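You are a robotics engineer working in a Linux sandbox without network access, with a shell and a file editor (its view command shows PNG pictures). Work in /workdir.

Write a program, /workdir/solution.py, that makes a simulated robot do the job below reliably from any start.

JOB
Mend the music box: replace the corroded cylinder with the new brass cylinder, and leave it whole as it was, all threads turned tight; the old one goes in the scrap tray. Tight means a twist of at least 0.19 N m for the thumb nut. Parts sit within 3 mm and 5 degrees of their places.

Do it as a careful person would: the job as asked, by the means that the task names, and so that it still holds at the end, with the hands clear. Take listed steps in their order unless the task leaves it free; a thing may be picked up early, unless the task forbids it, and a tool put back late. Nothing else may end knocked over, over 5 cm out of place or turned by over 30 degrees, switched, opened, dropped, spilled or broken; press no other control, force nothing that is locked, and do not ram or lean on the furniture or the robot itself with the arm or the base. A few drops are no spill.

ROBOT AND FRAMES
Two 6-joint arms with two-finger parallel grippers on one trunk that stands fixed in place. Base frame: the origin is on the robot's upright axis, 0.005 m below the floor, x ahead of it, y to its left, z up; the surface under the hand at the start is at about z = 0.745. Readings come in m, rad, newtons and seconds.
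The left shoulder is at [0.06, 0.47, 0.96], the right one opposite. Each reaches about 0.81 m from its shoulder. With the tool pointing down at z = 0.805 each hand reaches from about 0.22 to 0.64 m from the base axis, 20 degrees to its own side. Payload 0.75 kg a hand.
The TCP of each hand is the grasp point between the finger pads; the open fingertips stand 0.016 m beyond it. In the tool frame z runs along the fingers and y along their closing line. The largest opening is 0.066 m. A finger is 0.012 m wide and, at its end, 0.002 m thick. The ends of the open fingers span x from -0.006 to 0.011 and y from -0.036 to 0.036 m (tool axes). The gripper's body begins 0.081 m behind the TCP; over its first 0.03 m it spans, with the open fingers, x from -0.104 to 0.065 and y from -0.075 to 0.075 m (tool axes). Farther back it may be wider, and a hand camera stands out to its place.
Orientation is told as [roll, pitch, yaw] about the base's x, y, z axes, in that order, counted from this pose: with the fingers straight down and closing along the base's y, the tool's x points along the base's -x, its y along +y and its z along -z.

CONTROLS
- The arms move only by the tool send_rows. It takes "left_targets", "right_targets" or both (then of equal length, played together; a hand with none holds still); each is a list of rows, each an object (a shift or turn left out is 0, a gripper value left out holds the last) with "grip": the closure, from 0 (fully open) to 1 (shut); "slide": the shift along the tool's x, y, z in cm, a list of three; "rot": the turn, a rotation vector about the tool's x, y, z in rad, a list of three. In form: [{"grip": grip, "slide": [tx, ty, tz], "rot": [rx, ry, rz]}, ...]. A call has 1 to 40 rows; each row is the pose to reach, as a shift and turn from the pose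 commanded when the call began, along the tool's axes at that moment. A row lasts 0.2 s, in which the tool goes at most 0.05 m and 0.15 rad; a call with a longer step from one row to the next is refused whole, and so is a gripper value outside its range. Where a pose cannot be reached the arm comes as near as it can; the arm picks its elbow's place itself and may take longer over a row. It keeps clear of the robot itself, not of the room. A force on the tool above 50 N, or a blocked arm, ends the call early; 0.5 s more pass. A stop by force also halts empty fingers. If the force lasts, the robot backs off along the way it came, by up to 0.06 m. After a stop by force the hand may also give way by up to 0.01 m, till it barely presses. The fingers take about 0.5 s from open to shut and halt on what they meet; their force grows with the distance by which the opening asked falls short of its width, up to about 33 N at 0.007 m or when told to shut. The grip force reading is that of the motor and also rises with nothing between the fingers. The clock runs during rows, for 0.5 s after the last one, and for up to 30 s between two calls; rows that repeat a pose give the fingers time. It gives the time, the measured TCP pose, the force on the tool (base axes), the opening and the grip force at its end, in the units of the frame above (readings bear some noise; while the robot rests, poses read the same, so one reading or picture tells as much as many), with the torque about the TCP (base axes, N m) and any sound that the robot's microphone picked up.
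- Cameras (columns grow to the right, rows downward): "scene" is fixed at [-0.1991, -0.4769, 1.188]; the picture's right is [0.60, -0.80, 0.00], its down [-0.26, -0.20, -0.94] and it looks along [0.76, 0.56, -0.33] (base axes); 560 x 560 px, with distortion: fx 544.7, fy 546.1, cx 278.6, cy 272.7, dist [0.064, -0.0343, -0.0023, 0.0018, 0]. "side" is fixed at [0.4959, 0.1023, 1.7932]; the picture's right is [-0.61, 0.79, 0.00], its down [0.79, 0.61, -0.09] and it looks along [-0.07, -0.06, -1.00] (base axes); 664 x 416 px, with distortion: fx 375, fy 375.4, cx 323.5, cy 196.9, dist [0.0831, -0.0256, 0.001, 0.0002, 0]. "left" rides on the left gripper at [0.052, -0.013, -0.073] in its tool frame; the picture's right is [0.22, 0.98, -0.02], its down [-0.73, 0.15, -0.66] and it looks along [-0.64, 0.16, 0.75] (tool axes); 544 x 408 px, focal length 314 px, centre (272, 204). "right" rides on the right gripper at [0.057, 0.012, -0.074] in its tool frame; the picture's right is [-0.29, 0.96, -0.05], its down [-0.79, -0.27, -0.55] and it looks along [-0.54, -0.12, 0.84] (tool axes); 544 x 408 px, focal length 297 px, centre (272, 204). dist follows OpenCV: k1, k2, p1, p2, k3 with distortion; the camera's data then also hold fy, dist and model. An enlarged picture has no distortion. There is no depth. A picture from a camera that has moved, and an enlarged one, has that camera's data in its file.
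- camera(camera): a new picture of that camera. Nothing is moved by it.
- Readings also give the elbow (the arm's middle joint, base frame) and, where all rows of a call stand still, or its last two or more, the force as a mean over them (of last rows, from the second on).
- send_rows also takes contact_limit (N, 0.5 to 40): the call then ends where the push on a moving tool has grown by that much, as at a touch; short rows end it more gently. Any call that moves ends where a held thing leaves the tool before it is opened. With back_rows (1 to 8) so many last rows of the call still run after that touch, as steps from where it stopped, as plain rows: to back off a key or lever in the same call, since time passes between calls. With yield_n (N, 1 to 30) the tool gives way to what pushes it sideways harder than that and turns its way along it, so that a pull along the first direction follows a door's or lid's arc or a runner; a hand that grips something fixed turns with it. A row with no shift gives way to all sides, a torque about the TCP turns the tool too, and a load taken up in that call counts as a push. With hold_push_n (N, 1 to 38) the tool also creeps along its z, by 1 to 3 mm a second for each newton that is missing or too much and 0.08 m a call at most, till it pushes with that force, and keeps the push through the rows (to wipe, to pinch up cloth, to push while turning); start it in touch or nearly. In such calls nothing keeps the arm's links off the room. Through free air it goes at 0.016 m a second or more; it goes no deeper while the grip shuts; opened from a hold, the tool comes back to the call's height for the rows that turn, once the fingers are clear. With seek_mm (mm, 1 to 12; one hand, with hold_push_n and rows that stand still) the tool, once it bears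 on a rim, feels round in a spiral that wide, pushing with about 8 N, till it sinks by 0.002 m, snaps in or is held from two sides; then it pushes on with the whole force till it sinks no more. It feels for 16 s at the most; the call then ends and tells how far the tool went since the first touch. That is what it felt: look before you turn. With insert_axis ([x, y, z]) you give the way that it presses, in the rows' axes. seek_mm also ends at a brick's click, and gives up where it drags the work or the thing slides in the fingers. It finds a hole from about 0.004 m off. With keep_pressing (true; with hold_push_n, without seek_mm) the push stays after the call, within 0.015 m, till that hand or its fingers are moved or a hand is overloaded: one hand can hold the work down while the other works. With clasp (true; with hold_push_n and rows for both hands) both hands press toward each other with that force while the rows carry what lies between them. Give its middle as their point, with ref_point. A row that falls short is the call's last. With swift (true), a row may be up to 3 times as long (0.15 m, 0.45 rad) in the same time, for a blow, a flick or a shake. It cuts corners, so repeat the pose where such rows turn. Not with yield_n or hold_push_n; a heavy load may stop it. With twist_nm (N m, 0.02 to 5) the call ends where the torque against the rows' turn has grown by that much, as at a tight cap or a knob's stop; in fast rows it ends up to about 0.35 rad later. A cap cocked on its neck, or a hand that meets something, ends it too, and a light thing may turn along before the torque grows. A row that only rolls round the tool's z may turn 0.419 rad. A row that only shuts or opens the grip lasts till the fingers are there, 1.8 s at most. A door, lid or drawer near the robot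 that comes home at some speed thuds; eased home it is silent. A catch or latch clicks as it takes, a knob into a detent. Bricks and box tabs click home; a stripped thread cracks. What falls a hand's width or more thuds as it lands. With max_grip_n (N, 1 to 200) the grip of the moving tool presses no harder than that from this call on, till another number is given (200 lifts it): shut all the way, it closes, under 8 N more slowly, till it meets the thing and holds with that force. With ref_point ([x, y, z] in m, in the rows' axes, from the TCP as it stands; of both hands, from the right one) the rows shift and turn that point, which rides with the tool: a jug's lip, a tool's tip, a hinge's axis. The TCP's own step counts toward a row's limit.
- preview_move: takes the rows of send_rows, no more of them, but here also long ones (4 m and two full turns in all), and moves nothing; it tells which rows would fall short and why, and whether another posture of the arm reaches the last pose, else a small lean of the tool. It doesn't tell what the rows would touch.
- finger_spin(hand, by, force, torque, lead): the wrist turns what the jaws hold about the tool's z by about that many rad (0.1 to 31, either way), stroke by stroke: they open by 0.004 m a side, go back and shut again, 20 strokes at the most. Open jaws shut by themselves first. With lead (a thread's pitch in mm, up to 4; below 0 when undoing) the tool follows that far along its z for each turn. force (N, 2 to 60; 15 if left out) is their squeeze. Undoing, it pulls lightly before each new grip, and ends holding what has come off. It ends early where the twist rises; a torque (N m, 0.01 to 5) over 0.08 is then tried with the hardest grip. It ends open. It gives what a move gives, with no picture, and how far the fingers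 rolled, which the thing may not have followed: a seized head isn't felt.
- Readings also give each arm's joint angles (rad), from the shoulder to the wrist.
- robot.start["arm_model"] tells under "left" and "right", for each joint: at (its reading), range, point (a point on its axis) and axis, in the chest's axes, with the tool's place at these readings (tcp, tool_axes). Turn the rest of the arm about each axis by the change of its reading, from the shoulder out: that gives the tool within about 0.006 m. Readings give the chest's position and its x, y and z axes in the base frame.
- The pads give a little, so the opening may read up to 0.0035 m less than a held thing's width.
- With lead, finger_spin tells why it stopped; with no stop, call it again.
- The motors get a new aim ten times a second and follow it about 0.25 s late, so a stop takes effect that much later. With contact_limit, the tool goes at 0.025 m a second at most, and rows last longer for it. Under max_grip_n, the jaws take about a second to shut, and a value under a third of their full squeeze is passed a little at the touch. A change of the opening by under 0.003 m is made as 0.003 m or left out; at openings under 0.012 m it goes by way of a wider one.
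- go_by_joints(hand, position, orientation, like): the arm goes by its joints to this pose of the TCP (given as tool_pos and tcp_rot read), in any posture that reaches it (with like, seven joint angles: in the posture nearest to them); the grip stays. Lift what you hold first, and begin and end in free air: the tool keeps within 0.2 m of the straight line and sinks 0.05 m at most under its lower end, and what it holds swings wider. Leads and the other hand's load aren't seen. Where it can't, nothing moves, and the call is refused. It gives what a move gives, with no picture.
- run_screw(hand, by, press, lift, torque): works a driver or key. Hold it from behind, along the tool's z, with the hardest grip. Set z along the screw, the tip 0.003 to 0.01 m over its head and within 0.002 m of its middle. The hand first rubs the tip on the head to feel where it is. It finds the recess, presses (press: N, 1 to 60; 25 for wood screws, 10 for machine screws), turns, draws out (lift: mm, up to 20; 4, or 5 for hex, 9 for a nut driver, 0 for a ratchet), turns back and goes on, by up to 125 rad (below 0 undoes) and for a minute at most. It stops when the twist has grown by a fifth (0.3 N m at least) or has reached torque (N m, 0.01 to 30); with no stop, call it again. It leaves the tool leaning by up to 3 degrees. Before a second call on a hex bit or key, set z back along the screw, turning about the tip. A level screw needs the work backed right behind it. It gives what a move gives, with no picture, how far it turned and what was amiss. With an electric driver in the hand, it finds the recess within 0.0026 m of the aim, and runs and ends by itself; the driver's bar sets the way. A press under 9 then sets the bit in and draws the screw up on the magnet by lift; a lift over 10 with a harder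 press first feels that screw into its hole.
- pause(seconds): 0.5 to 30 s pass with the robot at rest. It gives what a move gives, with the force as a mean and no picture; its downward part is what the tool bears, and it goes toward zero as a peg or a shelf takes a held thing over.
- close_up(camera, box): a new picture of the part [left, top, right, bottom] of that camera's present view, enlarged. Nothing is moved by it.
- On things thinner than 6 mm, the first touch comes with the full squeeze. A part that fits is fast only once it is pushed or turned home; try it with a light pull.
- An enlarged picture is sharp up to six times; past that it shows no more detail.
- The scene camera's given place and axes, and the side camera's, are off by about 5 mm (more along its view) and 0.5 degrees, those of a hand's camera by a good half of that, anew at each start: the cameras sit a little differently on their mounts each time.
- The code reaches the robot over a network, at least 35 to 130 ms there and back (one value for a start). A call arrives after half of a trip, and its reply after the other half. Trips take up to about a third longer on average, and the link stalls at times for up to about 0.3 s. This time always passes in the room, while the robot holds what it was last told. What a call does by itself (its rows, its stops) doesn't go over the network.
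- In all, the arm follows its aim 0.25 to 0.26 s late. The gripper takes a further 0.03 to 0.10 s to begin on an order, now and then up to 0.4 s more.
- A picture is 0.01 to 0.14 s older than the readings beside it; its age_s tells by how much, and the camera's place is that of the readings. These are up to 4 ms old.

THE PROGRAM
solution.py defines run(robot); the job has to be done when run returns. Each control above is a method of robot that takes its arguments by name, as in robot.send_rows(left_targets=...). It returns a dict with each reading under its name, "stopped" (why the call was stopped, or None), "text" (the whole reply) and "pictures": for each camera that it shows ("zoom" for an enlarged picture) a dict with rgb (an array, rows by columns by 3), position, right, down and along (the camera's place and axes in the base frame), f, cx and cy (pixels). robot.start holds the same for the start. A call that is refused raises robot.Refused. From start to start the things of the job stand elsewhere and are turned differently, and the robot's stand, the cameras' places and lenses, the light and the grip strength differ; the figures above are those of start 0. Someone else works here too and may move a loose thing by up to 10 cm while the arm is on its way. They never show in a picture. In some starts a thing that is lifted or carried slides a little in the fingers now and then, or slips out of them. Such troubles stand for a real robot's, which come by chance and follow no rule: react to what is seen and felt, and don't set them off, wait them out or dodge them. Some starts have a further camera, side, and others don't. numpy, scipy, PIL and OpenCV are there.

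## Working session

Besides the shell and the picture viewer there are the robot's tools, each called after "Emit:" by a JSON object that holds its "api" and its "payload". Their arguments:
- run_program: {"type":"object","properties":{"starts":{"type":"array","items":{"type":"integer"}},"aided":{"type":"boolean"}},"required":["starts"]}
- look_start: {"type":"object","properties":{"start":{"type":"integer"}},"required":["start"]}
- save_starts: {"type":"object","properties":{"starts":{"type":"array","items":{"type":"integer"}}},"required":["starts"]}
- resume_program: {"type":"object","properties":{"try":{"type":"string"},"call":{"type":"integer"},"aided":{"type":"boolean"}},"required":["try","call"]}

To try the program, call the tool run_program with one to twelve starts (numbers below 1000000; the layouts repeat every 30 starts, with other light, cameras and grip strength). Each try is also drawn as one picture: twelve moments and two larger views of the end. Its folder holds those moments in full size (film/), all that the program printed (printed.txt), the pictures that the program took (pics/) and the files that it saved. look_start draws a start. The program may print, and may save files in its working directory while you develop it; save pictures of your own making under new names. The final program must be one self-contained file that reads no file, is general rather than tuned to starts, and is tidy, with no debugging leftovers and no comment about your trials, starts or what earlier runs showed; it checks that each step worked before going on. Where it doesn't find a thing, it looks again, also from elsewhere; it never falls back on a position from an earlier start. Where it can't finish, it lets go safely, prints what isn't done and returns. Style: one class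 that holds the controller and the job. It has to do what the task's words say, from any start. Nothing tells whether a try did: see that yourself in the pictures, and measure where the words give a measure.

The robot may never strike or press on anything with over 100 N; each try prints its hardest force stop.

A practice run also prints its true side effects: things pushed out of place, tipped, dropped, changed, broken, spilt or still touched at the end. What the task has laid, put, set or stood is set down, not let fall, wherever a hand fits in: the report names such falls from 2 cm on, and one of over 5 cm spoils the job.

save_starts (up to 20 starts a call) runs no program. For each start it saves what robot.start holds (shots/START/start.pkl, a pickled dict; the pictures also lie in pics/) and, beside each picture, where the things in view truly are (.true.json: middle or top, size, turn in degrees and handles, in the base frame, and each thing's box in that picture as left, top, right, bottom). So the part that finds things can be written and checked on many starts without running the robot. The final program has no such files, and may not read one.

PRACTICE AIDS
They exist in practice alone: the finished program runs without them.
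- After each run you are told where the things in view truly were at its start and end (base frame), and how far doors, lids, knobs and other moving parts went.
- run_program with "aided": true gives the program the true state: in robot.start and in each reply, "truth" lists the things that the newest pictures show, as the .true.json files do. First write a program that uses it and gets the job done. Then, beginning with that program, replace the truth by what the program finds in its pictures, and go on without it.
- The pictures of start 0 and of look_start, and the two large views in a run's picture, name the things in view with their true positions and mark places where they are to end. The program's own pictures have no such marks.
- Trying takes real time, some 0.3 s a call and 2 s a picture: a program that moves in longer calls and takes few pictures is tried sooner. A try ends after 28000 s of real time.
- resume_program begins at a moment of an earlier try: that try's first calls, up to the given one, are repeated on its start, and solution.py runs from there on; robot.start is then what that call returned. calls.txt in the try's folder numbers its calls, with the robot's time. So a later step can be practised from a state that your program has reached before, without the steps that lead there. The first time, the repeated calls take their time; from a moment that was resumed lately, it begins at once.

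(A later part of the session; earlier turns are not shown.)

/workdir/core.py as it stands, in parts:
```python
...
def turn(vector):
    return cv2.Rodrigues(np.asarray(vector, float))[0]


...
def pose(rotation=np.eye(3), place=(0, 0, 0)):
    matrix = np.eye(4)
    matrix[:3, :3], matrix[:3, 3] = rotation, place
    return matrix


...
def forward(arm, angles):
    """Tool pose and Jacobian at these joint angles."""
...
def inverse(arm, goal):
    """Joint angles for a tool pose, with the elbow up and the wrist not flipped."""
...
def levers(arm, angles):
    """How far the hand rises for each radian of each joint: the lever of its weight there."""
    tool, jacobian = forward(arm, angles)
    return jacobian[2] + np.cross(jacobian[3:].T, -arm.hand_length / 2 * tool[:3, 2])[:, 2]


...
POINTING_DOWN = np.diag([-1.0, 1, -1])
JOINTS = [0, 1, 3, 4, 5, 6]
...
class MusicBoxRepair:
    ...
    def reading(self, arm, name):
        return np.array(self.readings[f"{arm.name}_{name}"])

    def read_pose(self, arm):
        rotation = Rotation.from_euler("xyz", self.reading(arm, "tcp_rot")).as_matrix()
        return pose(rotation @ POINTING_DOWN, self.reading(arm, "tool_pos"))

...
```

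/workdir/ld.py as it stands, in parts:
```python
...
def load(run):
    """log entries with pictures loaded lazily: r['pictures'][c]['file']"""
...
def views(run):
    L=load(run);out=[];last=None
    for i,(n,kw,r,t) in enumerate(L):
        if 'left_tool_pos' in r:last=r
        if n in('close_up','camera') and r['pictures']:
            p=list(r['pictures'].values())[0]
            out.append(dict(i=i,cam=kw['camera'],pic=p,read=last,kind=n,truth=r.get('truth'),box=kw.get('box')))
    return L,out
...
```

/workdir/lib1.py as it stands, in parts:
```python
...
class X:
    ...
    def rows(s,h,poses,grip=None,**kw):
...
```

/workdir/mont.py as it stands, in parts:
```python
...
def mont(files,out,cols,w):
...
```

```bash
cd /workdir && cat src/c_ctrl.py; cat e4.py
```

```text
# ---------------------------------------------------------------- the robot at work

FULL_OPENING = 0.066
REACH = 0.595                      # shoulder to wrist, with the elbow still a little bent
FULL_STRETCH = 0.602
POSE_PLAY = np.array([0.3 * MM] * 3 + [0.004, 0.004, 0.002])
JOINT_EASE = np.array([0.008, 0.008, 0.008, 0.03, 0.03, 0.03])
SAG = np.array([0, 0.045, 0.02, 0.1, 0.1, 0])
FRICTION = np.array([0.003, 0.003, 0.003, 0.003, 0.003, 0.003])
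POINTING_DOWN = np.diag([-1.0, 1, -1])
JOINTS = [0, 1, 3, 4, 5, 6]

# The estimate: for each arm nine flaws and the tool's play, then the box's x, y, z, yaw and scale.
ARM_DOUBT = [0.012, 0.02, 0.03, 0.03, 0.04, 0.03, 0.03, 0.05, 0.05] + [0.6 * MM] * 3
BOX_STATE, SCALE = slice(24, 28), 28


class Trouble(Exception):
    """A step did not work."""


class MusicBoxRepair:
    def __init__(self, robot):
        self.robot = robot
        self.readings = robot.start
        self.left, self.right = self.arms = [self.make_arm("left", 1, 0), self.make_arm("right", -1, 12)]
        self.estimate = np.r_[np.zeros(28), 1.0]
        self.covariance = np.diag(np.square(ARM_DOUBT * 2 + [0.1, 0.1, 0.02, 1, 0.05]))
        self.old = self.make_part("corroded cylinder", cylinder(VERDIGRIS), CYLINDER_SEAT)
        self.new = self.make_part("brass cylinder", cylinder(BRASS), CYLINDER_SEAT, seated=False)
        self.bridge = self.make_part("bridge", BRIDGE, BRIDGE_SEAT)
        self.nuts = [self.make_part("thumb nut", NUT, seat) for seat in NUT_SEATS]
        self.parts = [self.old, self.new, self.bridge, *self.nuts]

    def make_arm(self, name, side, first):
        start = self.robot.start
        model = start["arm_model"][name]
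        chest = pose(np.array(start["chest axes"]).T, start["chest position"])
        points, axes = apply(chest, model["point"])[JOINTS], np.array(model["axis"])[JOINTS] @ chest[:3, :3].T
        tool = chest @ pose(Rotation.from_matrix(np.array(model["tool_axes"]).T).as_matrix(), model["tcp"])
        arm = SimpleNamespace(name=name, side=side, points=points, axes=axes / norm(axes, axis=1)[:, None],
                              zero=np.array(model["at"])[JOINTS], limits=np.array(model["range"])[JOINTS],
                              tool=tool, shoulder=points[1], hand_length=norm(tool[:3, 3] - points[4]),
                              flaws=slice(first, first + 9), play=slice(first + 9, first + 12), load=None)
        arm.command = self.read_pose(arm)
        arm.mount = inv(arm.command) @ camera_pose(start["pictures"][name])
        return arm

    @staticmethod
    def make_part(name, model, seat, seated=True):
        """A part's pose is in the base frame, or in the tool's while it is an arm's load."""
        return SimpleNamespace(name=name, model=model, seat=seat, seated=seated, pose=None)

    # ------------------------------------------------------------ what is known

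    @property
    def scale(self):
        return self.estimate[SCALE]

    @property
    def table(self):
        return self.estimate[BOX_STATE][2]

    def box_pose(self, estimate=None):
        *place, yaw = (self.estimate if estimate is None else estimate)[BOX_STATE]
        return pose(turn(Z * yaw), place)

    def seat_pose(self, part):
        return self.box_pose() @ shift(np.array(part.seat) * self.scale * MM)

    def box_solids(self, without=None):
        return np.concatenate([sized(BOX, self.scale)] + [sized(part.model, self.scale, part.seat)
                                                          for part in self.parts if part.seated and part is not without])

    def reading(self, arm, name):
        return np.array(self.readings[f"{arm.name}_{name}"])

    def read_pose(self, arm):
        rotation = Rotation.from_euler("xyz", self.reading(arm, "tcp_rot")).as_matrix()
        return pose(rotation @ POINTING_DOWN, self.reading(arm, "tool_pos"))

    def tool_pose(self, arm, estimate=None):
        """Where the tool truly is."""
        estimate = self.estimate if estimate is None else estimate
        angles = self.reading(arm, "joint angles")[JOINTS]
        bent = forward(arm, angles + joint_errors(arm, angles, estimate[arm.flaws]))[0]
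        return shift(estimate[arm.play]) @ bent @ inv(forward(arm, angles)[0]) @ self.read_pose(arm)

    def motor_angles(self, arm, goal):
        """What the joints read when the tool truly is at the goal."""
        angles = inverse(arm, shift(-self.estimate[arm.play]) @ goal)
        return angles - joint_errors(arm, angles, self.estimate[arm.flaws])

    def motor_pose(self, arm, goal):
        return forward(arm, self.motor_angles(arm, goal))[0]

    @staticmethod
    def stretch(arm, goal):
        return norm(goal[:3, 3] - arm.hand_length * goal[:3, 2] - arm.shoulder)

    def can_reach(self, arm, goal, reach=REACH):
        if not 0.2 < self.stretch(arm, goal) < reach:
            return False
        angles = inverse(arm, goal)
        return angles[4] > 0.25 and ((angles > arm.limits[:, 0] + 0.15) & (angles < arm.limits[:, 1] - 0.15)).all()

    @staticmethod
    def lift_axis(arm, goal):
        axis = np.cross(goal[:3, 3] - arm.shoulder, Z)
        return axis / norm(axis)

    def reachable(self, arm, goal, reach=REACH):
        """The goal, leant about the TCP as far as the arm needs to get there."""
        for _ in range(200):
            if self.stretch(arm, goal) <= reach:
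                break
            goal = swing(0.005 * self.lift_axis(arm, goal), goal[:3, 3]) @ goal
        return goal

    @staticmethod
    def leaning(arm, place, lean=0.0, spin=0.0):
        """The tool at a place, leaning away from its shoulder, then spun about the vertical."""
        return pose(turn(Z * (heading(place - arm.shoulder) + spin)) @ turn(-Y * lean) @ POINTING_DOWN, place)

    # ------------------------------------------------------------ moving

    def send(self, arm, commands, opening=None, **options):
        """Play commanded poses, one a row."""
        for first in range(0, len(commands), 20):
            rows = []
            for command in commands[first:first + 20]:
                step = gap(np.eye(4), inv(arm.command) @ command)
                rows.append({"slide": (100 * step[:3]).tolist(), "rot": step[3:].tolist()})
                if opening is not None:
                    rows[-1]["grip"] = float(np.clip(1 - opening / FULL_OPENING, 0, 1))
            self.readings = self.robot.send_rows(**{f"{arm.name}_targets": rows}, **options)
            arm.command = command
            if self.readings["stopped"] or "out of reach" in self.readings["text"]:
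                arm.command = self.read_pose(arm)
                print('STOP', self.readings["stopped"], [l for l in self.readings["text"].split('\n') if 'reach' in l])  # DBG
                return False
        return True

    def glide(self, arm, command, pace=0.02, rows=3, **options):
        """Command a straight move, at most pace metres a row."""
        step = gap(arm.command, command)
        count = int(max(rows, np.ceil(norm(step[:3]) / pace), np.ceil(norm(step[3:]) / 0.14)))
        return self.send(arm, [moved(arm.command, step * (row + 1) / count) for row in range(count)], **options)

    def travel(self, arm, goal, **options):
        """Go to a true pose on a straight line, turning the way that the joints allow."""
        start, end = inverse(arm, arm.command), self.motor_angles(arm, self.reachable(arm, goal))
        end = end + 0.7 * SAG * levers(arm, end)
        way = forward(arm, end)[0][:3, 3] - arm.command[:3, 3]
        count = 3
        while True:
            shares = np.linspace(0, 1, count + 1)
            shares = shares - np.sin(2 * np.pi * shares) / 10
            path = [arm.command] + [self.reachable(arm, pose(forward(arm, start + share * (end - start))[0][:3, :3],
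                                         arm.command[:3, 3] + share * way), FULL_STRETCH) for share in shares[1:]]
            steps = np.array([gap(a, b) for a, b in zip(path, path[1:])])
            haste = max(norm(steps[:, :3], axis=1).max() / 0.04, norm(steps[:, 3:], axis=1).max() / 0.145)
            if haste <= 1:
                return self.send(arm, path[1:], **options)
            count = int(np.ceil(count * haste))

    def grip(self, arm, opening, **options):
        self.send(arm, [arm.command], opening, **options)
        return float(self.reading(arm, "gripper_width"))

    def nudge(self, arm, error, rows=3):
        """Take out a small error of the tool's pose, mostly with the wrist, which sticks least.

        Each joint's aim keeps the lead that it has built up against friction while the joint
        is to go on that way, and drops it otherwise, so that the arm does not creep afterwards.
        """
        angles = self.reading(arm, "joint angles")[JOINTS]
        slope = forward(arm, angles)[1] / POSE_PLAY[:, None]
        lack = np.linalg.solve(slope.T @ slope + np.diag(JOINT_EASE ** -2), slope.T @ (error / POSE_PLAY))
        weight = levers(arm, angles)
        rest, friction = angles + SAG * weight, FRICTION + 0.55 * SAG * abs(weight)
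        lead, way = inverse(arm, arm.command) - rest, np.sign(lack)
        lead = np.where(abs(lack) > 0.0012, lack + way * np.clip(way * lead, KICK * friction, friction + 0.025),
                        np.clip(lead, -0.4 * friction, 0.4 * friction))
        self.glide(arm, self.reachable(arm, forward(arm, rest + lead)[0], FULL_STRETCH), rows=rows)

    def settle(self, arm, goal, tolerance=0.7 * MM, stride=0.008):
        """Close in on a nearby goal, going up or down by a stride at most at a time."""
        for n in range(20):
            error = gap(self.tool_pose(arm), goal)
            print('      ', (error[:3] / MM).round(2), np.degrees(error[3:]).round(2), self.reading(arm, 'contact_force'))  # DBG
            error[2:] *= abs(error[2:]) > [1.2 * MM, 0.012, 0.012, 0.007]
            if norm(error[:2]) < tolerance and not error[2:].any():
                break
            error[2] = np.clip(error[2], -stride, stride)
            self.nudge(arm, GAIN * error, ROWS)
        self.nudge(arm, np.zeros(6), rows=1)
        error = gap(self.tool_pose(arm), goal)  # DBG
        print('   settle', n, (error[:3] / MM).round(2), np.degrees(error[3:]).round(2))  # DBG
        return n

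    def height(self, arm):
        return self.tool_pose(arm)[2, 3]

    def park(self, arm):
        arm.command = pose(POINTING_DOWN, arm.shoulder + [0.27, 0.05 * arm.side, 0.1])
        self.readings = self.robot.go_by_joints(hand=arm.name, position=arm.command[:3, 3].tolist(), orientation=[0, 0, 0])
        print('!', self.readings['stopped'], gap(arm.command, self.read_pose(arm)), self.readings['t'])  # DBG

    # ------------------------------------------------------------ looking

    def look(self, arm, box=None):
        if box is None:
            picture = self.robot.camera(camera=arm.name)["pictures"][arm.name]
        else:
            picture = self.robot.close_up(camera=arm.name, box=box)["pictures"]["zoom"]
        return make_view(picture, arm.mount, float(self.reading(arm, "gripper_width")))

    def to_camera(self, arm, estimate=None):
        return inv(self.tool_pose(arm, estimate) @ arm.mount)

    def calibrate_camera(self, arm):
        views = []
        for opening in (0.018, 0.04, FULL_OPENING):
            self.grip(arm, opening)
            views.append(self.look(arm))
        arm.mount, quality = calibrate_mount(views, arm.mount)
        print('mount', arm.name, arm.mount[:3, 3], quality)

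    def forget(self, states, doubt):
        self.covariance[states, :] = self.covariance[:, states] = 0
        self.covariance[states, states] = np.diag(np.square(doubt))

    def learn(self, arm, seen, near):
        """Kalman update from a sight of the box; near is the point of it that the view pins best."""
        def surprise(estimate):
            expected = self.to_camera(arm, estimate) @ self.box_pose(estimate)
            growth = estimate[SCALE] / self.scale
            return np.r_[apply(seen, near) * growth - apply(expected, near * growth),
                         rotvec(expected[:3, :3].T @ seen[:3, :3])]

        self.estimate[arm.play] = 0
        self.forget(arm.play, ARM_DOUBT[9:])
        error = surprise(self.estimate)
        slope = np.array([error - surprise(self.estimate + nudge) for nudge in 1e-5 * np.eye(29)]).T / 1e-5
        noise = np.diag(np.square([0.002 * norm(apply(seen, near))] * 3 + [0.008, 0.006, 0.003]))
        spread = slope @ self.covariance @ slope.T + noise
        gain = self.covariance @ slope.T @ inv(spread)
        self.estimate = self.estimate + gain @ error
        self.covariance = self.covariance - gain @ spread @ gain.T
        print('   learn', arm.name, (error[:3] / MM).round(1), np.degrees(error[3:]).round(2), 'chi %.1f' % np.sqrt(error @ inv(spread) @ error), self.estimate[24:].round(4))

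    def see_box(self, arm, view, wide=False):
        solids, guess = self.box_solids(), self.to_camera(arm) @ self.box_pose()
        if wide:
            guess, _ = drift(view, colour_map(view), solids, guess, [0.015] * 3 + [0.06] * 3)
        seen, quality = align([view], solids, guess, [0.02] * 3 + [0.1 if wide else 0.02] * 3)
        points, _, _, weights = visible_edges(view, seen, solids)
        print('   box q %.2f n %d' % (quality, weights.sum()))
        if quality > 0.5 and weights.sum() > 60:
            self.learn(arm, seen, np.average(points, 0, weights))

    def see_part(self, arm, view, part, doubt):
        frame = inv(arm.mount) if arm.load is part else self.to_camera(arm)
        seen, quality = align([view], sized(part.model, self.scale), frame @ part.pose, doubt)
        d = gap(part.pose, inv(frame) @ seen)
        print('   part', part.name, 'q %.2f' % quality, (d[:3] / MM).round(2), np.degrees(d[3:]).round(2))
        part.pose = inv(frame) @ seen

np.set_printoptions(precision=4,suppress=True,linewidth=200)
def run(robot):
    j=MusicBoxRepair(robot)
    def tr():
        T=robot.camera(camera='side')['truth']
        return [(t['name'][:5],t['centre'],t['yaw'],t['tilt']) for t in T if t['name'] in('music box','thumb nut')]
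    def zoom(p):
        sc=robot.start['pictures']['scene'];q=apply(inv(camera_pose(sc)),p+Z*.012);u=q[:2]/q[2]*sc['f']+[sc['cx'],sc['cy']]
        robot.close_up(camera='scene',box=[int(x) for x in(*(u-30),*(u+30))])
    b=[t for t in robot.start['truth'] if t['name']=='music box'][0]
    j.estimate[BOX_STATE]=[*b['centre'][:2],b['foot_top_z'][0],np.radians(b['yaw'])];print(j.estimate[24:],b['size'][0]/.24)
    j.park(j.left);a=j.right
    nut=min(j.nuts,key=lambda n:norm(j.seat_pose(n)[:3,3]-a.shoulder))
    p=j.seat_pose(nut)[:3,3]
    j.travel(a,j.leaning(a,p+[-.05,-.02,.15],.1));j.calibrate_camera(a);j.see_box(a,j.look(a),True)
    for d,l,s in(([-.05,0,.08],.1,-.6),([-.02,-.02,.08],.2,.7)):
        j.travel(a,j.leaning(a,p+d,l,s));j.see_box(a,j.look(a),True)
    S=np.pi/2
    def goal(s): return j.leaning(a,nut.pose[:3,3]+Z*(.008*j.scale+.0135),0,s)
    def see():
        j.covariance[BOX_STATE,BOX_STATE]+=np.diag(np.square([.002,.002,0,.02]))
        v=j.look(a);j.see_box(a,v);j.see_part(a,v,nut,[.005]*3+[.001]*3)
        print('  nut in box',((inv(j.seat_pose(nut))@nut.pose)[:3,3]/MM).round(2))
    def roll(by,dz=0,step=.14,**o):
        n=int(np.ceil(abs(by)/step));c=a.command
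        return j.send(a,[shift(Z*dz*(i+1)/n)@c@pose(turn(-Z*by*(i+1)/n)) for i in range(n)],**o)
    def st(): return 'tq %s f %s w %.1f q6 %.3f z %.1f'%(j.reading(a,'wrist_torque'),j.reading(a,'contact_force'),j.reading(a,'gripper_width')/MM,j.reading(a,'joint angles')[6],j.height(a)/MM)
    nut.pose=j.seat_pose(nut)
    j.travel(a,shift(Z*.04)@goal(-S),opening=.045)
    j.lower(a,shift(Z*.022)@goal(-S));see();j.lower(a,goal(-S));see();print(tr())
    for i in range(14):
        j.settle(a,goal(-S));j.grip(a,0)
        if i==0:
            for k in range(10): roll(.012,step=.005);print('  loosen',st())
            roll(2*S-.12,.5*MM)
        else: roll(2*S,.5*MM)
        print('stroke',i,st());j.grip(a,.038);roll(-2*S,step=.4);see();print(tr())
    zoom(p)
    j.settle(a,goal(-S));j.grip(a,0);roll(S)
    nut.pose=inv(j.tool_pose(a))@nut.pose;a.load=nut
    j.rise(a,.006);print(tr());zoom(p)
    j.rise(a,.012);print(tr());zoom(p)
    v=j.look(a);nut.seated=False;j.see_box(a,v);j.see_part(a,v,nut,[.003]*3+[.05]*3)
    g=lambda h:shift(j.seat_pose(nut)[:3,3]+Z*h-(j.tool_pose(a)@nut.pose)[:3,3])@j.tool_pose(a)
    j.take_slack(a,-1);j.lower(a,g(.017));G=g(-.003);j.settle(a,G,.3*MM);zoom(p);j.lower(a,G,.002,.005);print(tr());zoom(p)
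    nut.pose=j.tool_pose(a)@nut.pose;a.load=None;nut.pose[:3,:3]=np.eye(3)
    roll(-S,-.3*MM);print(st(),tr())
    for i in range(16):
        j.grip(a,.038);roll(S-wrap(heading(j.tool_pose(a)[:3,1])-heading(goal(0)[:3,1])),step=.4);see();print(tr())
        j.settle(a,goal(S));j.grip(a,0,max_grip_n=10);ok=roll(-2*S,-.5*MM,twist_nm=.1);print('stroke',i,st())
        if not ok:break
    j.grip(a,.038);roll(.5);print(tr());j.grip(a,0,max_grip_n=200)
    for k in range(50):
        roll(-.015,step=.005);print('  tighten',st())
        if k%5==4:print(tr())
        if abs(j.reading(a,'wrist_torque')[2])>.45:break
    j.grip(a,.038);print(tr());see();j.rise(a,.04);zoom(p)
```

View /workdir/start0/pics/000_scene.png

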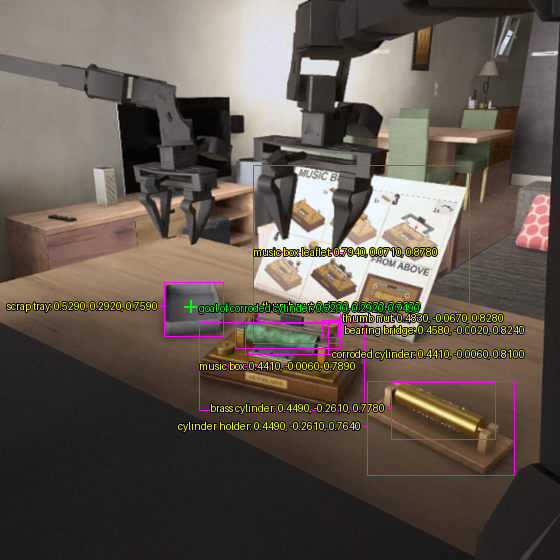

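```bash
cd /workdir && cat e5.py; cat reach.py; cat ld.py; cat tc.py; cat mont.py; cat plot.py; ls runs; python3 -c "
import json;d=json.load(open('shots/0/pics/'+sorted(__import__('os').listdir('shots/0/pics'))[-1]));print(json.dumps(d)[:3500])"; ls shots/0/pics
```

```text
np.set_printoptions(precision=4,suppress=True,linewidth=200)
def run(robot):
    global GAIN,ROWS,KICK
    j=MusicBoxRepair(robot);j.park(j.left);a=j.right;j.park(a)
    mode=int(round([t for t in robot.start['truth'] if t['name']=='music box'][0]['yaw']))
    r,l={-105:(.42,0),-97:(.575,0),-150:(.66,.52)}[mode]
    G=j.leaning(a,a.shoulder+[r*.97,r*.243,-.085],l,0)
    for GAIN,ROWS,KICK in((.8,2,.7),(.8,3,.3),(.6,3,.8)):
        rng=np.random.default_rng(0);N=[];E=[];D=[];t=j.readings['t']
        for i in range(3):
            j.travel(a,shift(np.r_[rng.normal(size=2)*.02,.04])@G);j.travel(a,shift(Z*.02)@G)
            for g in(G,shift(rng.normal(size=3)*.0015)@G,shift(Z*.015)@G,G):
                print('goal');N.append(j.settle(a,g));E.append(gap(j.tool_pose(a),g))
            if l==0:
                c=a.command;j.send(a,[c@pose(turn(Z*.4*k)) for k in(1,2,3,4,3,2,1,0)]);D.append(gap(j.tool_pose(a),g))
        rms=lambda E:(np.sqrt(np.mean(np.square(E),0))*1e3).round(1) if E else 0
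        print('!',GAIN,ROWS,KICK,np.reshape(N,(3,4)).mean(0),max(N),rms(E),rms(D),round(j.readings['t']-t))
import json,glob,numpy as np
def things(s):
    th={}
    for f in glob.glob(f'shots/{s}/pics/*.true.json'):
        for t in json.load(open(f))['things']:
            th[(t['name'],tuple(t.get('centre',t.get('top'))))]=t
    return [th[k] for k in sorted(th)]
if __name__=='__main__':
  for s in range(20):
    o=''
    for t in things(s):
        if t['name'] in('thumb nut','brass cylinder','corroded cylinder','scrap tray','bearing bridge'):
            c=np.array(t['centre'][:2])
            if t['name']=='bearing bridge':
                y=np.radians(t['yaw']); c=c+0.022*np.array([-np.sin(y),np.cos(y)])
            o+=' %s L%.2f R%.2f |'%(t['name'][:5],np.hypot(*(c-[.06,.47])),np.hypot(*(c-[.06,-.47])))
    print(s,o)
import pickle,glob,cv2,numpy as np,json
def load(run):
    """log entries with pictures loaded lazily: r['pictures'][c]['file']"""
    L=pickle.load(open(f'runs/{run}/log.pkl','rb'))
    fs=sorted(glob.glob(f'runs/{run}/pics/*.png'),key=lambda f:int(f.split('/')[-1].split('_')[0]))
    js={}
    for f in fs:
        j=json.load(open(f[:-4]+'.json')); js.setdefault((tuple(j['position']),j['f'],j['cx'],j['age_s']),[]).append(f)
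    for n,kw,r,t in L:
        for c,p in r['pictures'].items():
            l=js.get((tuple(p['position']),p['f'],p['cx'],p['age_s']))
            p['file']=l.pop(0) if l else None
    return L
def views(run):
    L=load(run);out=[];last=None
    for i,(n,kw,r,t) in enumerate(L):
        if 'left_tool_pos' in r:last=r
        if n in('close_up','camera') and r['pictures']:
            p=list(r['pictures'].values())[0]
            out.append(dict(i=i,cam=kw['camera'],pic=p,read=last,kind=n,truth=r.get('truth'),box=kw.get('box')))
    return L,out
def rgb(p): return cv2.imread(p['file'])[:,:,::-1]
"""tc.py run arm from to : per-call command/reading table"""
from core import *
import pickle,sys
np.set_printoptions(precision=1,suppress=True,linewidth=200,sign=' ',floatmode='fixed')
F=lambda v,f='%5.1f':' '.join(f%x for x in v)
L=pickle.load(open(f'runs/{sys.argv[1]}/log.pkl','rb'));name=sys.argv[2]
j=MusicBoxRepair(SimpleNamespace(start=L[0][2]));a=getattr(j,name);p0=None
for i,(n,kw,r,t) in enumerate(L):
    if name+'_tool_pos' not in r: continue
    j.readings=r;rows=kw.get(name+'_targets') or [];w={}
    if n=='go_by_joints' and kw['hand']==name:a.command=pose(POINTING_DOWN,kw['position'])
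    if rows:
        w=rows[-1];a.command=a.command@pose(turn(w.get('rot',[0,0,0])),np.array(w.get('slide',[0,0,0]))/100)
        if r['stopped'] or 'out of reach' in r['text']:a.command=j.read_pose(a)
    if int(sys.argv[3])<=i<int(sys.argv[4]):
        P=j.read_pose(a);p0=P[:3,3] if p0 is None else p0
        q=j.reading(a,'joint angles')[JOINTS]
        print('%3d %2d rz%5.2f w%4.1f'%(i,len(rows),w.get('rot',[0]*3)[2],r[name+'_gripper_width']*1e3),'pos',F((P[:3,3]-p0)*1e3),'cmd',F((a.command[:3,3]-p0)*1e3),'lag',F((inverse(a,a.command)-q)*1e3,'%3.0f'),'f',F(r[name+'_contact_force']),'tz%5.2f'%r[name+'_wrist_torque'][2],r['stopped'] or '')
import sys,cv2,numpy as np
def mont(files,out,cols,w):
    ims=[]
    for f in files:
        im=cv2.imread(f) if isinstance(f,str) else f
        if im is None: continue
        s=w/im.shape[1]
        im=cv2.resize(im,None,fx=s,fy=s,interpolation=cv2.INTER_AREA if s<1 else cv2.INTER_CUBIC)
        if isinstance(f,str): cv2.putText(im,f[-32:],(3,12),0,0.4,(0,255,255),1)
        ims.append(im)
    h=max(i.shape[0] for i in ims)
    rows=(len(ims)+cols-1)//cols
    M=np.zeros((rows*h,cols*w,3),np.uint8)
    for i,im in enumerate(ims):
        M[i//cols*h:i//cols*h+im.shape[0],i%cols*w:i%cols*w+min(w,im.shape[1])]=im[:,:w]
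    cv2.imwrite(out,M)
if __name__=='__main__':
    mont(sys.argv[4:],sys.argv[1],int(sys.argv[2]),int(sys.argv[3]))
import cv2,numpy as np
COL=[(200,0,0),(0,0,220),(0,150,0),(0,140,220),(160,0,160),(90,90,90)]
def plot(series,title='',w=750,h=200,xs=None,dots=False,ylim=None):
    im=np.full((h,w,3),255,np.uint8)
    series=[np.asarray(s,float) for s in series];xs=[np.arange(len(s)) for s in series] if xs is None else [np.asarray(x,float) for x in xs]
    lo,hi=ylim or (min(np.nanmin(s) for s in series),max(np.nanmax(s) for s in series));x0,x1=min(x.min() for x in xs),max(x.max() for x in xs)
    f=lambda x,y:np.c_[45+(x-x0)/(x1-x0+1e-9)*(w-55),h-15-(y-lo)/(hi-lo+1e-9)*(h-30)].astype(np.int32)
    for v in np.linspace(lo,hi,5):
        p=f(np.array([x0,x1]),np.array([v,v]));cv2.line(im,tuple(p[0]),tuple(p[1]),(225,225,225));cv2.putText(im,'%.3g'%v,(0,p[0][1]+4),0,.38,(0,0,0))
    for v in np.linspace(x0,x1,5):
        p=f(np.array([v]),np.array([lo]));cv2.putText(im,'%.3g'%v,(p[0][0]-18,h-2),0,.38,(0,0,0))
    for i,(x,s) in enumerate(zip(xs,series)):
        P=f(x,s)
        if not dots:cv2.polylines(im,[P],False,COL[i%6],1,cv2.LINE_AA)
        for p in P:cv2.circle(im,tuple(p),2 if dots else 1,COL[i%6],-1)
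    cv2.putText(im,title,(50,12),0,.45,(0,0,0));return im
002_start0
003_start0
004_start0
004_start3
004_start8
005_start1
005_start3
005_start9
006_start1
006_start3
006_start5
007_start1
007_start3
007_start5
008_start1
008_start3
008_start5
{"time_s": 0.0, "things": [{"name": "music box", "centre": [0.441, -0.006, 0.789], "size": [0.234, 0.137, 0.088], "yaw": -76.0, "tilt": 0, "foot_top_z": [0.745, 0.833], "box": [261, 155, 354, 232]}, {"name": "brass cylinder", "centre": [0.449, -0.261, 0.778], "size": [0.152, 0.029, 0.029], "yaw": -99.0, "tilt": 0, "foot_top_z": [0.763, 0.793], "box": [214, 118, 252, 159]}, {"name": "bearing bridge", "centre": [0.458, -0.002, 0.824], "size": [0.16, 0.058, 0.02], "yaw": -76.0, "tilt": 0, "foot_top_z": [0.814, 0.834], "box": [272, 175, 337, 219]}, {"name": "thumb nut", "centre": [0.45, 0.068, 0.828], "size": [0.025, 0.025, 0.02], "yaw": 178.0, "tilt": 0, "foot_top_z": [0.819, 0.838], "box": [323, 205, 332, 215]}, {"name": "thumb nut", "centre": [0.483, -0.067, 0.828], "size": [0.025, 0.025, 0.02], "yaw": -76.0, "tilt": 0, "foot_top_z": [0.818, 0.838], "box": [273, 183, 283, 194]}, {"name": "corroded cylinder", "centre": [0.441, -0.006, 0.81], "size": [0.152, 0.029, 0.029], "yaw": -76.0, "tilt": 0, "foot_top_z": [0.796, 0.825], "box": [285, 177, 330, 204]}, {"name": "scrap", "top": [0.529, 0.292, 0.749], "size": [0.203, 0.104], "yaw": -132.0}, {"name": "scrap tray", "centre": [0.529, 0.292, 0.759], "size": [0.208, 0.11, 0.029], "yaw": -132.0, "tilt": 0, "foot_top_z": [0.745, 0.774], "box": [348, 244, 403, 330]}, {"name": "cylinder holder", "centre": [0.449, -0.261, 0.764], "size": [0.176, 0.078, 0.038], "yaw": -99.0, "tilt": 0, "foot_top_z": [0.745, 0.783], "box": [204, 109, 267, 172]}, {"name": "music box leaflet", "centre": [0.794,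 0.071, 0.878], "size": [0.42, 0.193, 0.265], "yaw": -97.0, "tilt": 0, "foot_top_z": [0.745, 1.01], "box": [128, 233, 330, 420]}]}
000_left.json
000_left.png
000_left.true.json
000_right.json
000_right.png
000_right.true.json
000_scene.json
000_scene.png
000_scene.true.json
000_side.json
000_side.png
000_side.true.json
```

```bash
cd /workdir && ls runs/004_start0/pics/*.png | wc -l; ls runs/002_start0/pics/*.png | head -40 | tr '\n' ' '; python3 - <<'E'
from ld import *
from mont import mont
L,V=views('004_start0')
fs=[V[i]['pic']['file'] for i in (10,20,38,42,82,86)]
mont(fs,'v/a.png',3,480)
E
```

```text
98
runs/002_start0/pics/000_left.png runs/002_start0/pics/000_right.png runs/002_start0/pics/000_scene.png runs/002_start0/pics/000_side.png runs/002_start0/pics/001_zoom.png runs/002_start0/pics/002_zoom.png runs/002_start0/pics/003_zoom.png runs/002_start0/pics/004_zoom.png runs/002_start0/pics/005_zoom.png runs/002_start0/pics/006_zoom.png runs/002_start0/pics/007_zoom.png runs/002_start0/pics/008_zoom.png runs/002_start0/pics/010_zoom.png 
```

View /workdir/v/a.png

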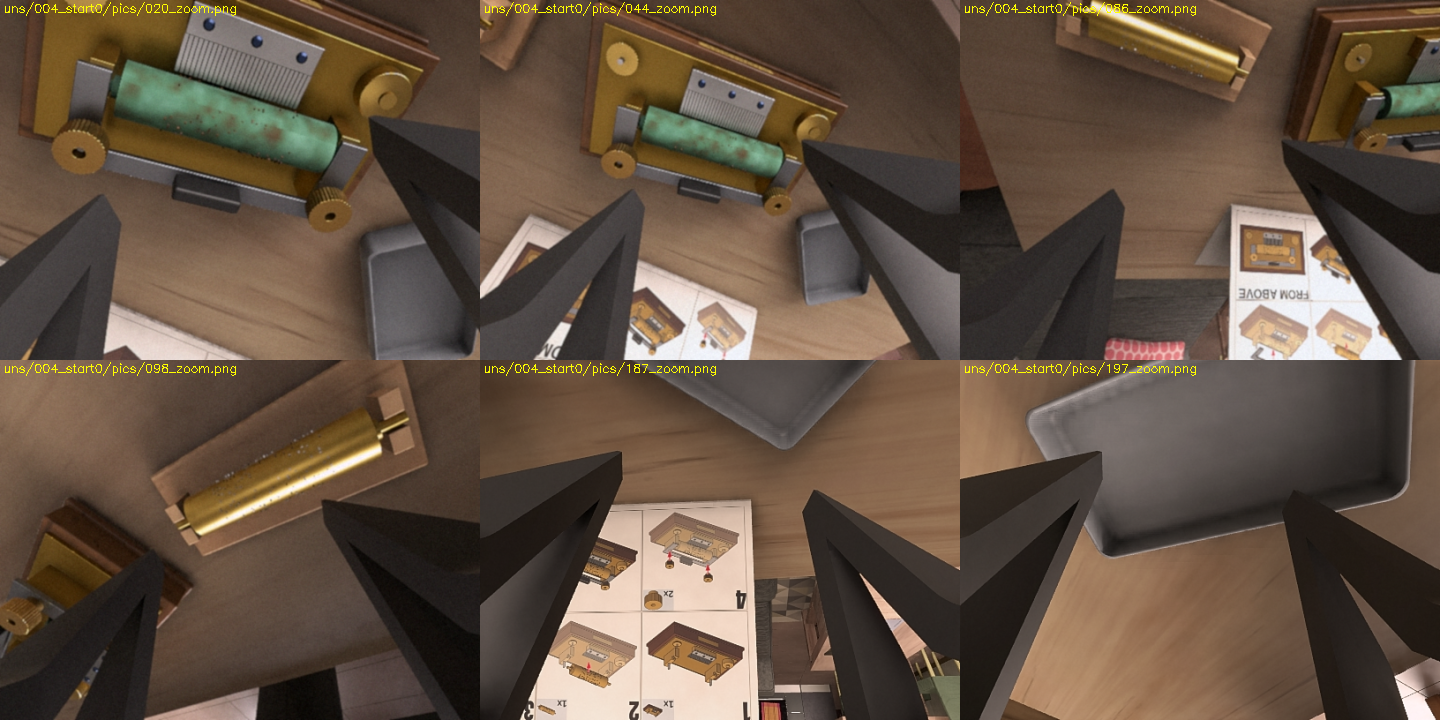

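```bash
cd /workdir && export OMP_NUM_THREADS=1 OPENBLAS_NUM_THREADS=1; ls runs/006_start1 | head -20; cat > t10.py <<'E'
from core import *
import pickle,sys
for run in sys.argv[1:]:
    L=pickle.load(open(f'runs/{run}/log.pkl','rb'));name='right'
    j=MusicBoxRepair(SimpleNamespace(start=L[0][2]));a=j.right;A=[];B=[];W=[]
    for i,(n,kw,r,t) in enumerate(L):
        if name+'_tool_pos' not in r: continue
        j.readings=r;rows=kw.get(name+'_targets') or []
        if n=='go_by_joints' and kw['hand']==name:a.command=pose(POINTING_DOWN,kw['position'])
        if rows:
            w=rows[-1];a.command=a.command@pose(turn(w.get('rot',[0,0,0])),np.array(w.get('slide',[0,0,0]))/100)
            if r['stopped'] or 'out of reach' in r['text']:a.command=j.read_pose(a)
            q=j.reading(a,'joint angles')[JOINTS];J=forward(a,q)[1]
            A.append(inverse(a,a.command)-q);B.append(-J.T@np.r_[r[name+'_contact_force'],r[name+'_wrist_torque']]);W.append(levers(a,q))
    A=np.array(A);B=np.array(B)
    print(run,len(A),'lever',np.mean(W,0).round(2))
    for k in range(6):
        p=np.polyfit(A[:,k],B[:,k],1);print('  joint',k,'kp %.1f zero-lead %.1f mrad, resid %.3f Nm, lead sd %.1f'%(p[0],-p[1]/p[0]*1e3,np.std(B[:,k]-np.polyval(p,A[:,k])),A[:,k].std()*1e3))
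print(L[5][2]['text'])
E
python3 t10.py 008_start1 008_start3 008_start5
```

```text
calls.txt
film
film.png
log.pkl
pics
printed.txt
solution.py
008_start1 234 lever [ 0.   -0.42 -0.26 -0.    0.   -0.  ]
  joint 0 kp 14.7 zero-lead 1.2 mrad, resid 0.214 Nm, lead sd 2.1
  joint 1 kp 82.4 zero-lead -12.7 mrad, resid 0.604 Nm, lead sd 10.3
  joint 2 kp 147.3 zero-lead -7.6 mrad, resid 0.921 Nm, lead sd 5.2
  joint 3 kp -1.0 zero-lead 23.5 mrad, resid 0.099 Nm, lead sd 2.3
  joint 4 kp 63.5 zero-lead -1.4 mrad, resid 0.675 Nm, lead sd 3.7
  joint 5 kp 2.1 zero-lead -5.7 mrad, resid 0.027 Nm, lead sd 3.0
008_start3 369 lever [ 0.   -0.58 -0.3  -0.    0.   -0.  ]
  joint 0 kp 21.9 zero-lead -0.9 mrad, resid 0.290 Nm, lead sd 2.0
  joint 1 kp 29.7 zero-lead -20.6 mrad, resid 1.393 Nm, lead sd 13.2
  joint 2 kp -12.1 zero-lead 23.0 mrad, resid 2.244 Nm, lead sd 10.1
  joint 3 kp 1.4 zero-lead -10.5 mrad, resid 0.112 Nm, lead sd 1.9
  joint 4 kp 78.1 zero-lead -9.1 mrad, resid 1.876 Nm, lead sd 6.6
  joint 5 kp 0.9 zero-lead -0.5 mrad, resid 0.022 Nm, lead sd 2.5
008_start5 325 lever [ 0.   -0.61 -0.34  0.   -0.05 -0.  ]
  joint 0 kp 37.3 zero-lead -0.6 mrad, resid 0.345 Nm, lead sd 1.5
  joint 1 kp 58.4 zero-lead -20.5 mrad, resid 1.133 Nm, lead sd 12.2
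  joint 2 kp 102.5 zero-lead -8.6 mrad, resid 1.768 Nm, lead sd 6.3
  joint 3 kp 0.5 zero-lead 33.2 mrad, resid 0.083 Nm, lead sd 2.1
  joint 4 kp 58.2 zero-lead -9.2 mrad, resid 1.349 Nm, lead sd 5.0
  joint 5 kp 0.4 zero-lead 20.4 mrad, resid 0.031 Nm, lead sd 2.3
t: 10.8
left_tool_pos: [0.331, 0.5191, 1.0555]
left_tcp_rot: [-0.007, 0.017, 0.0]
left_contact_force: [6.7, 1.4, 3.9]
left_wrist_torque: [-0.13, 0.19, 0.02]
left_gripper_width: 0.0659
left_gripper_force: 0.1
left_joint angles: [-0.18, -0.262, 0.0, 1.868, 0.003, 1.557, -0.182]
left_elbow: [0.0398, 0.466, 1.2651]
right_tool_pos: [0.699, -0.3095, 0.8908]
right_tcp_rot: [0.0, -0.515, 0.245]
right_contact_force: [-14.3, -3.7, -0.4]
right_wrist_torque: [0.11, -0.18, 0.01]
right_gripper_width: 0.0659
right_gripper_force: 0.2
right_joint angles: [0.246, 0.85, 0.0, 0.887, 0.0, 0.892, 0.0]
right_elbow: [0.3169, -0.406, 1.1131]
right joints allow a turn about the tool's z of: [2.967, -2.967]
chest position: [-0.0, 0.0, 0.9602]
chest axes: [[1.0, 0.0, 0.0], [0.0, 1.0, 0.0], [0.0, 0.0, 1.0]]
```

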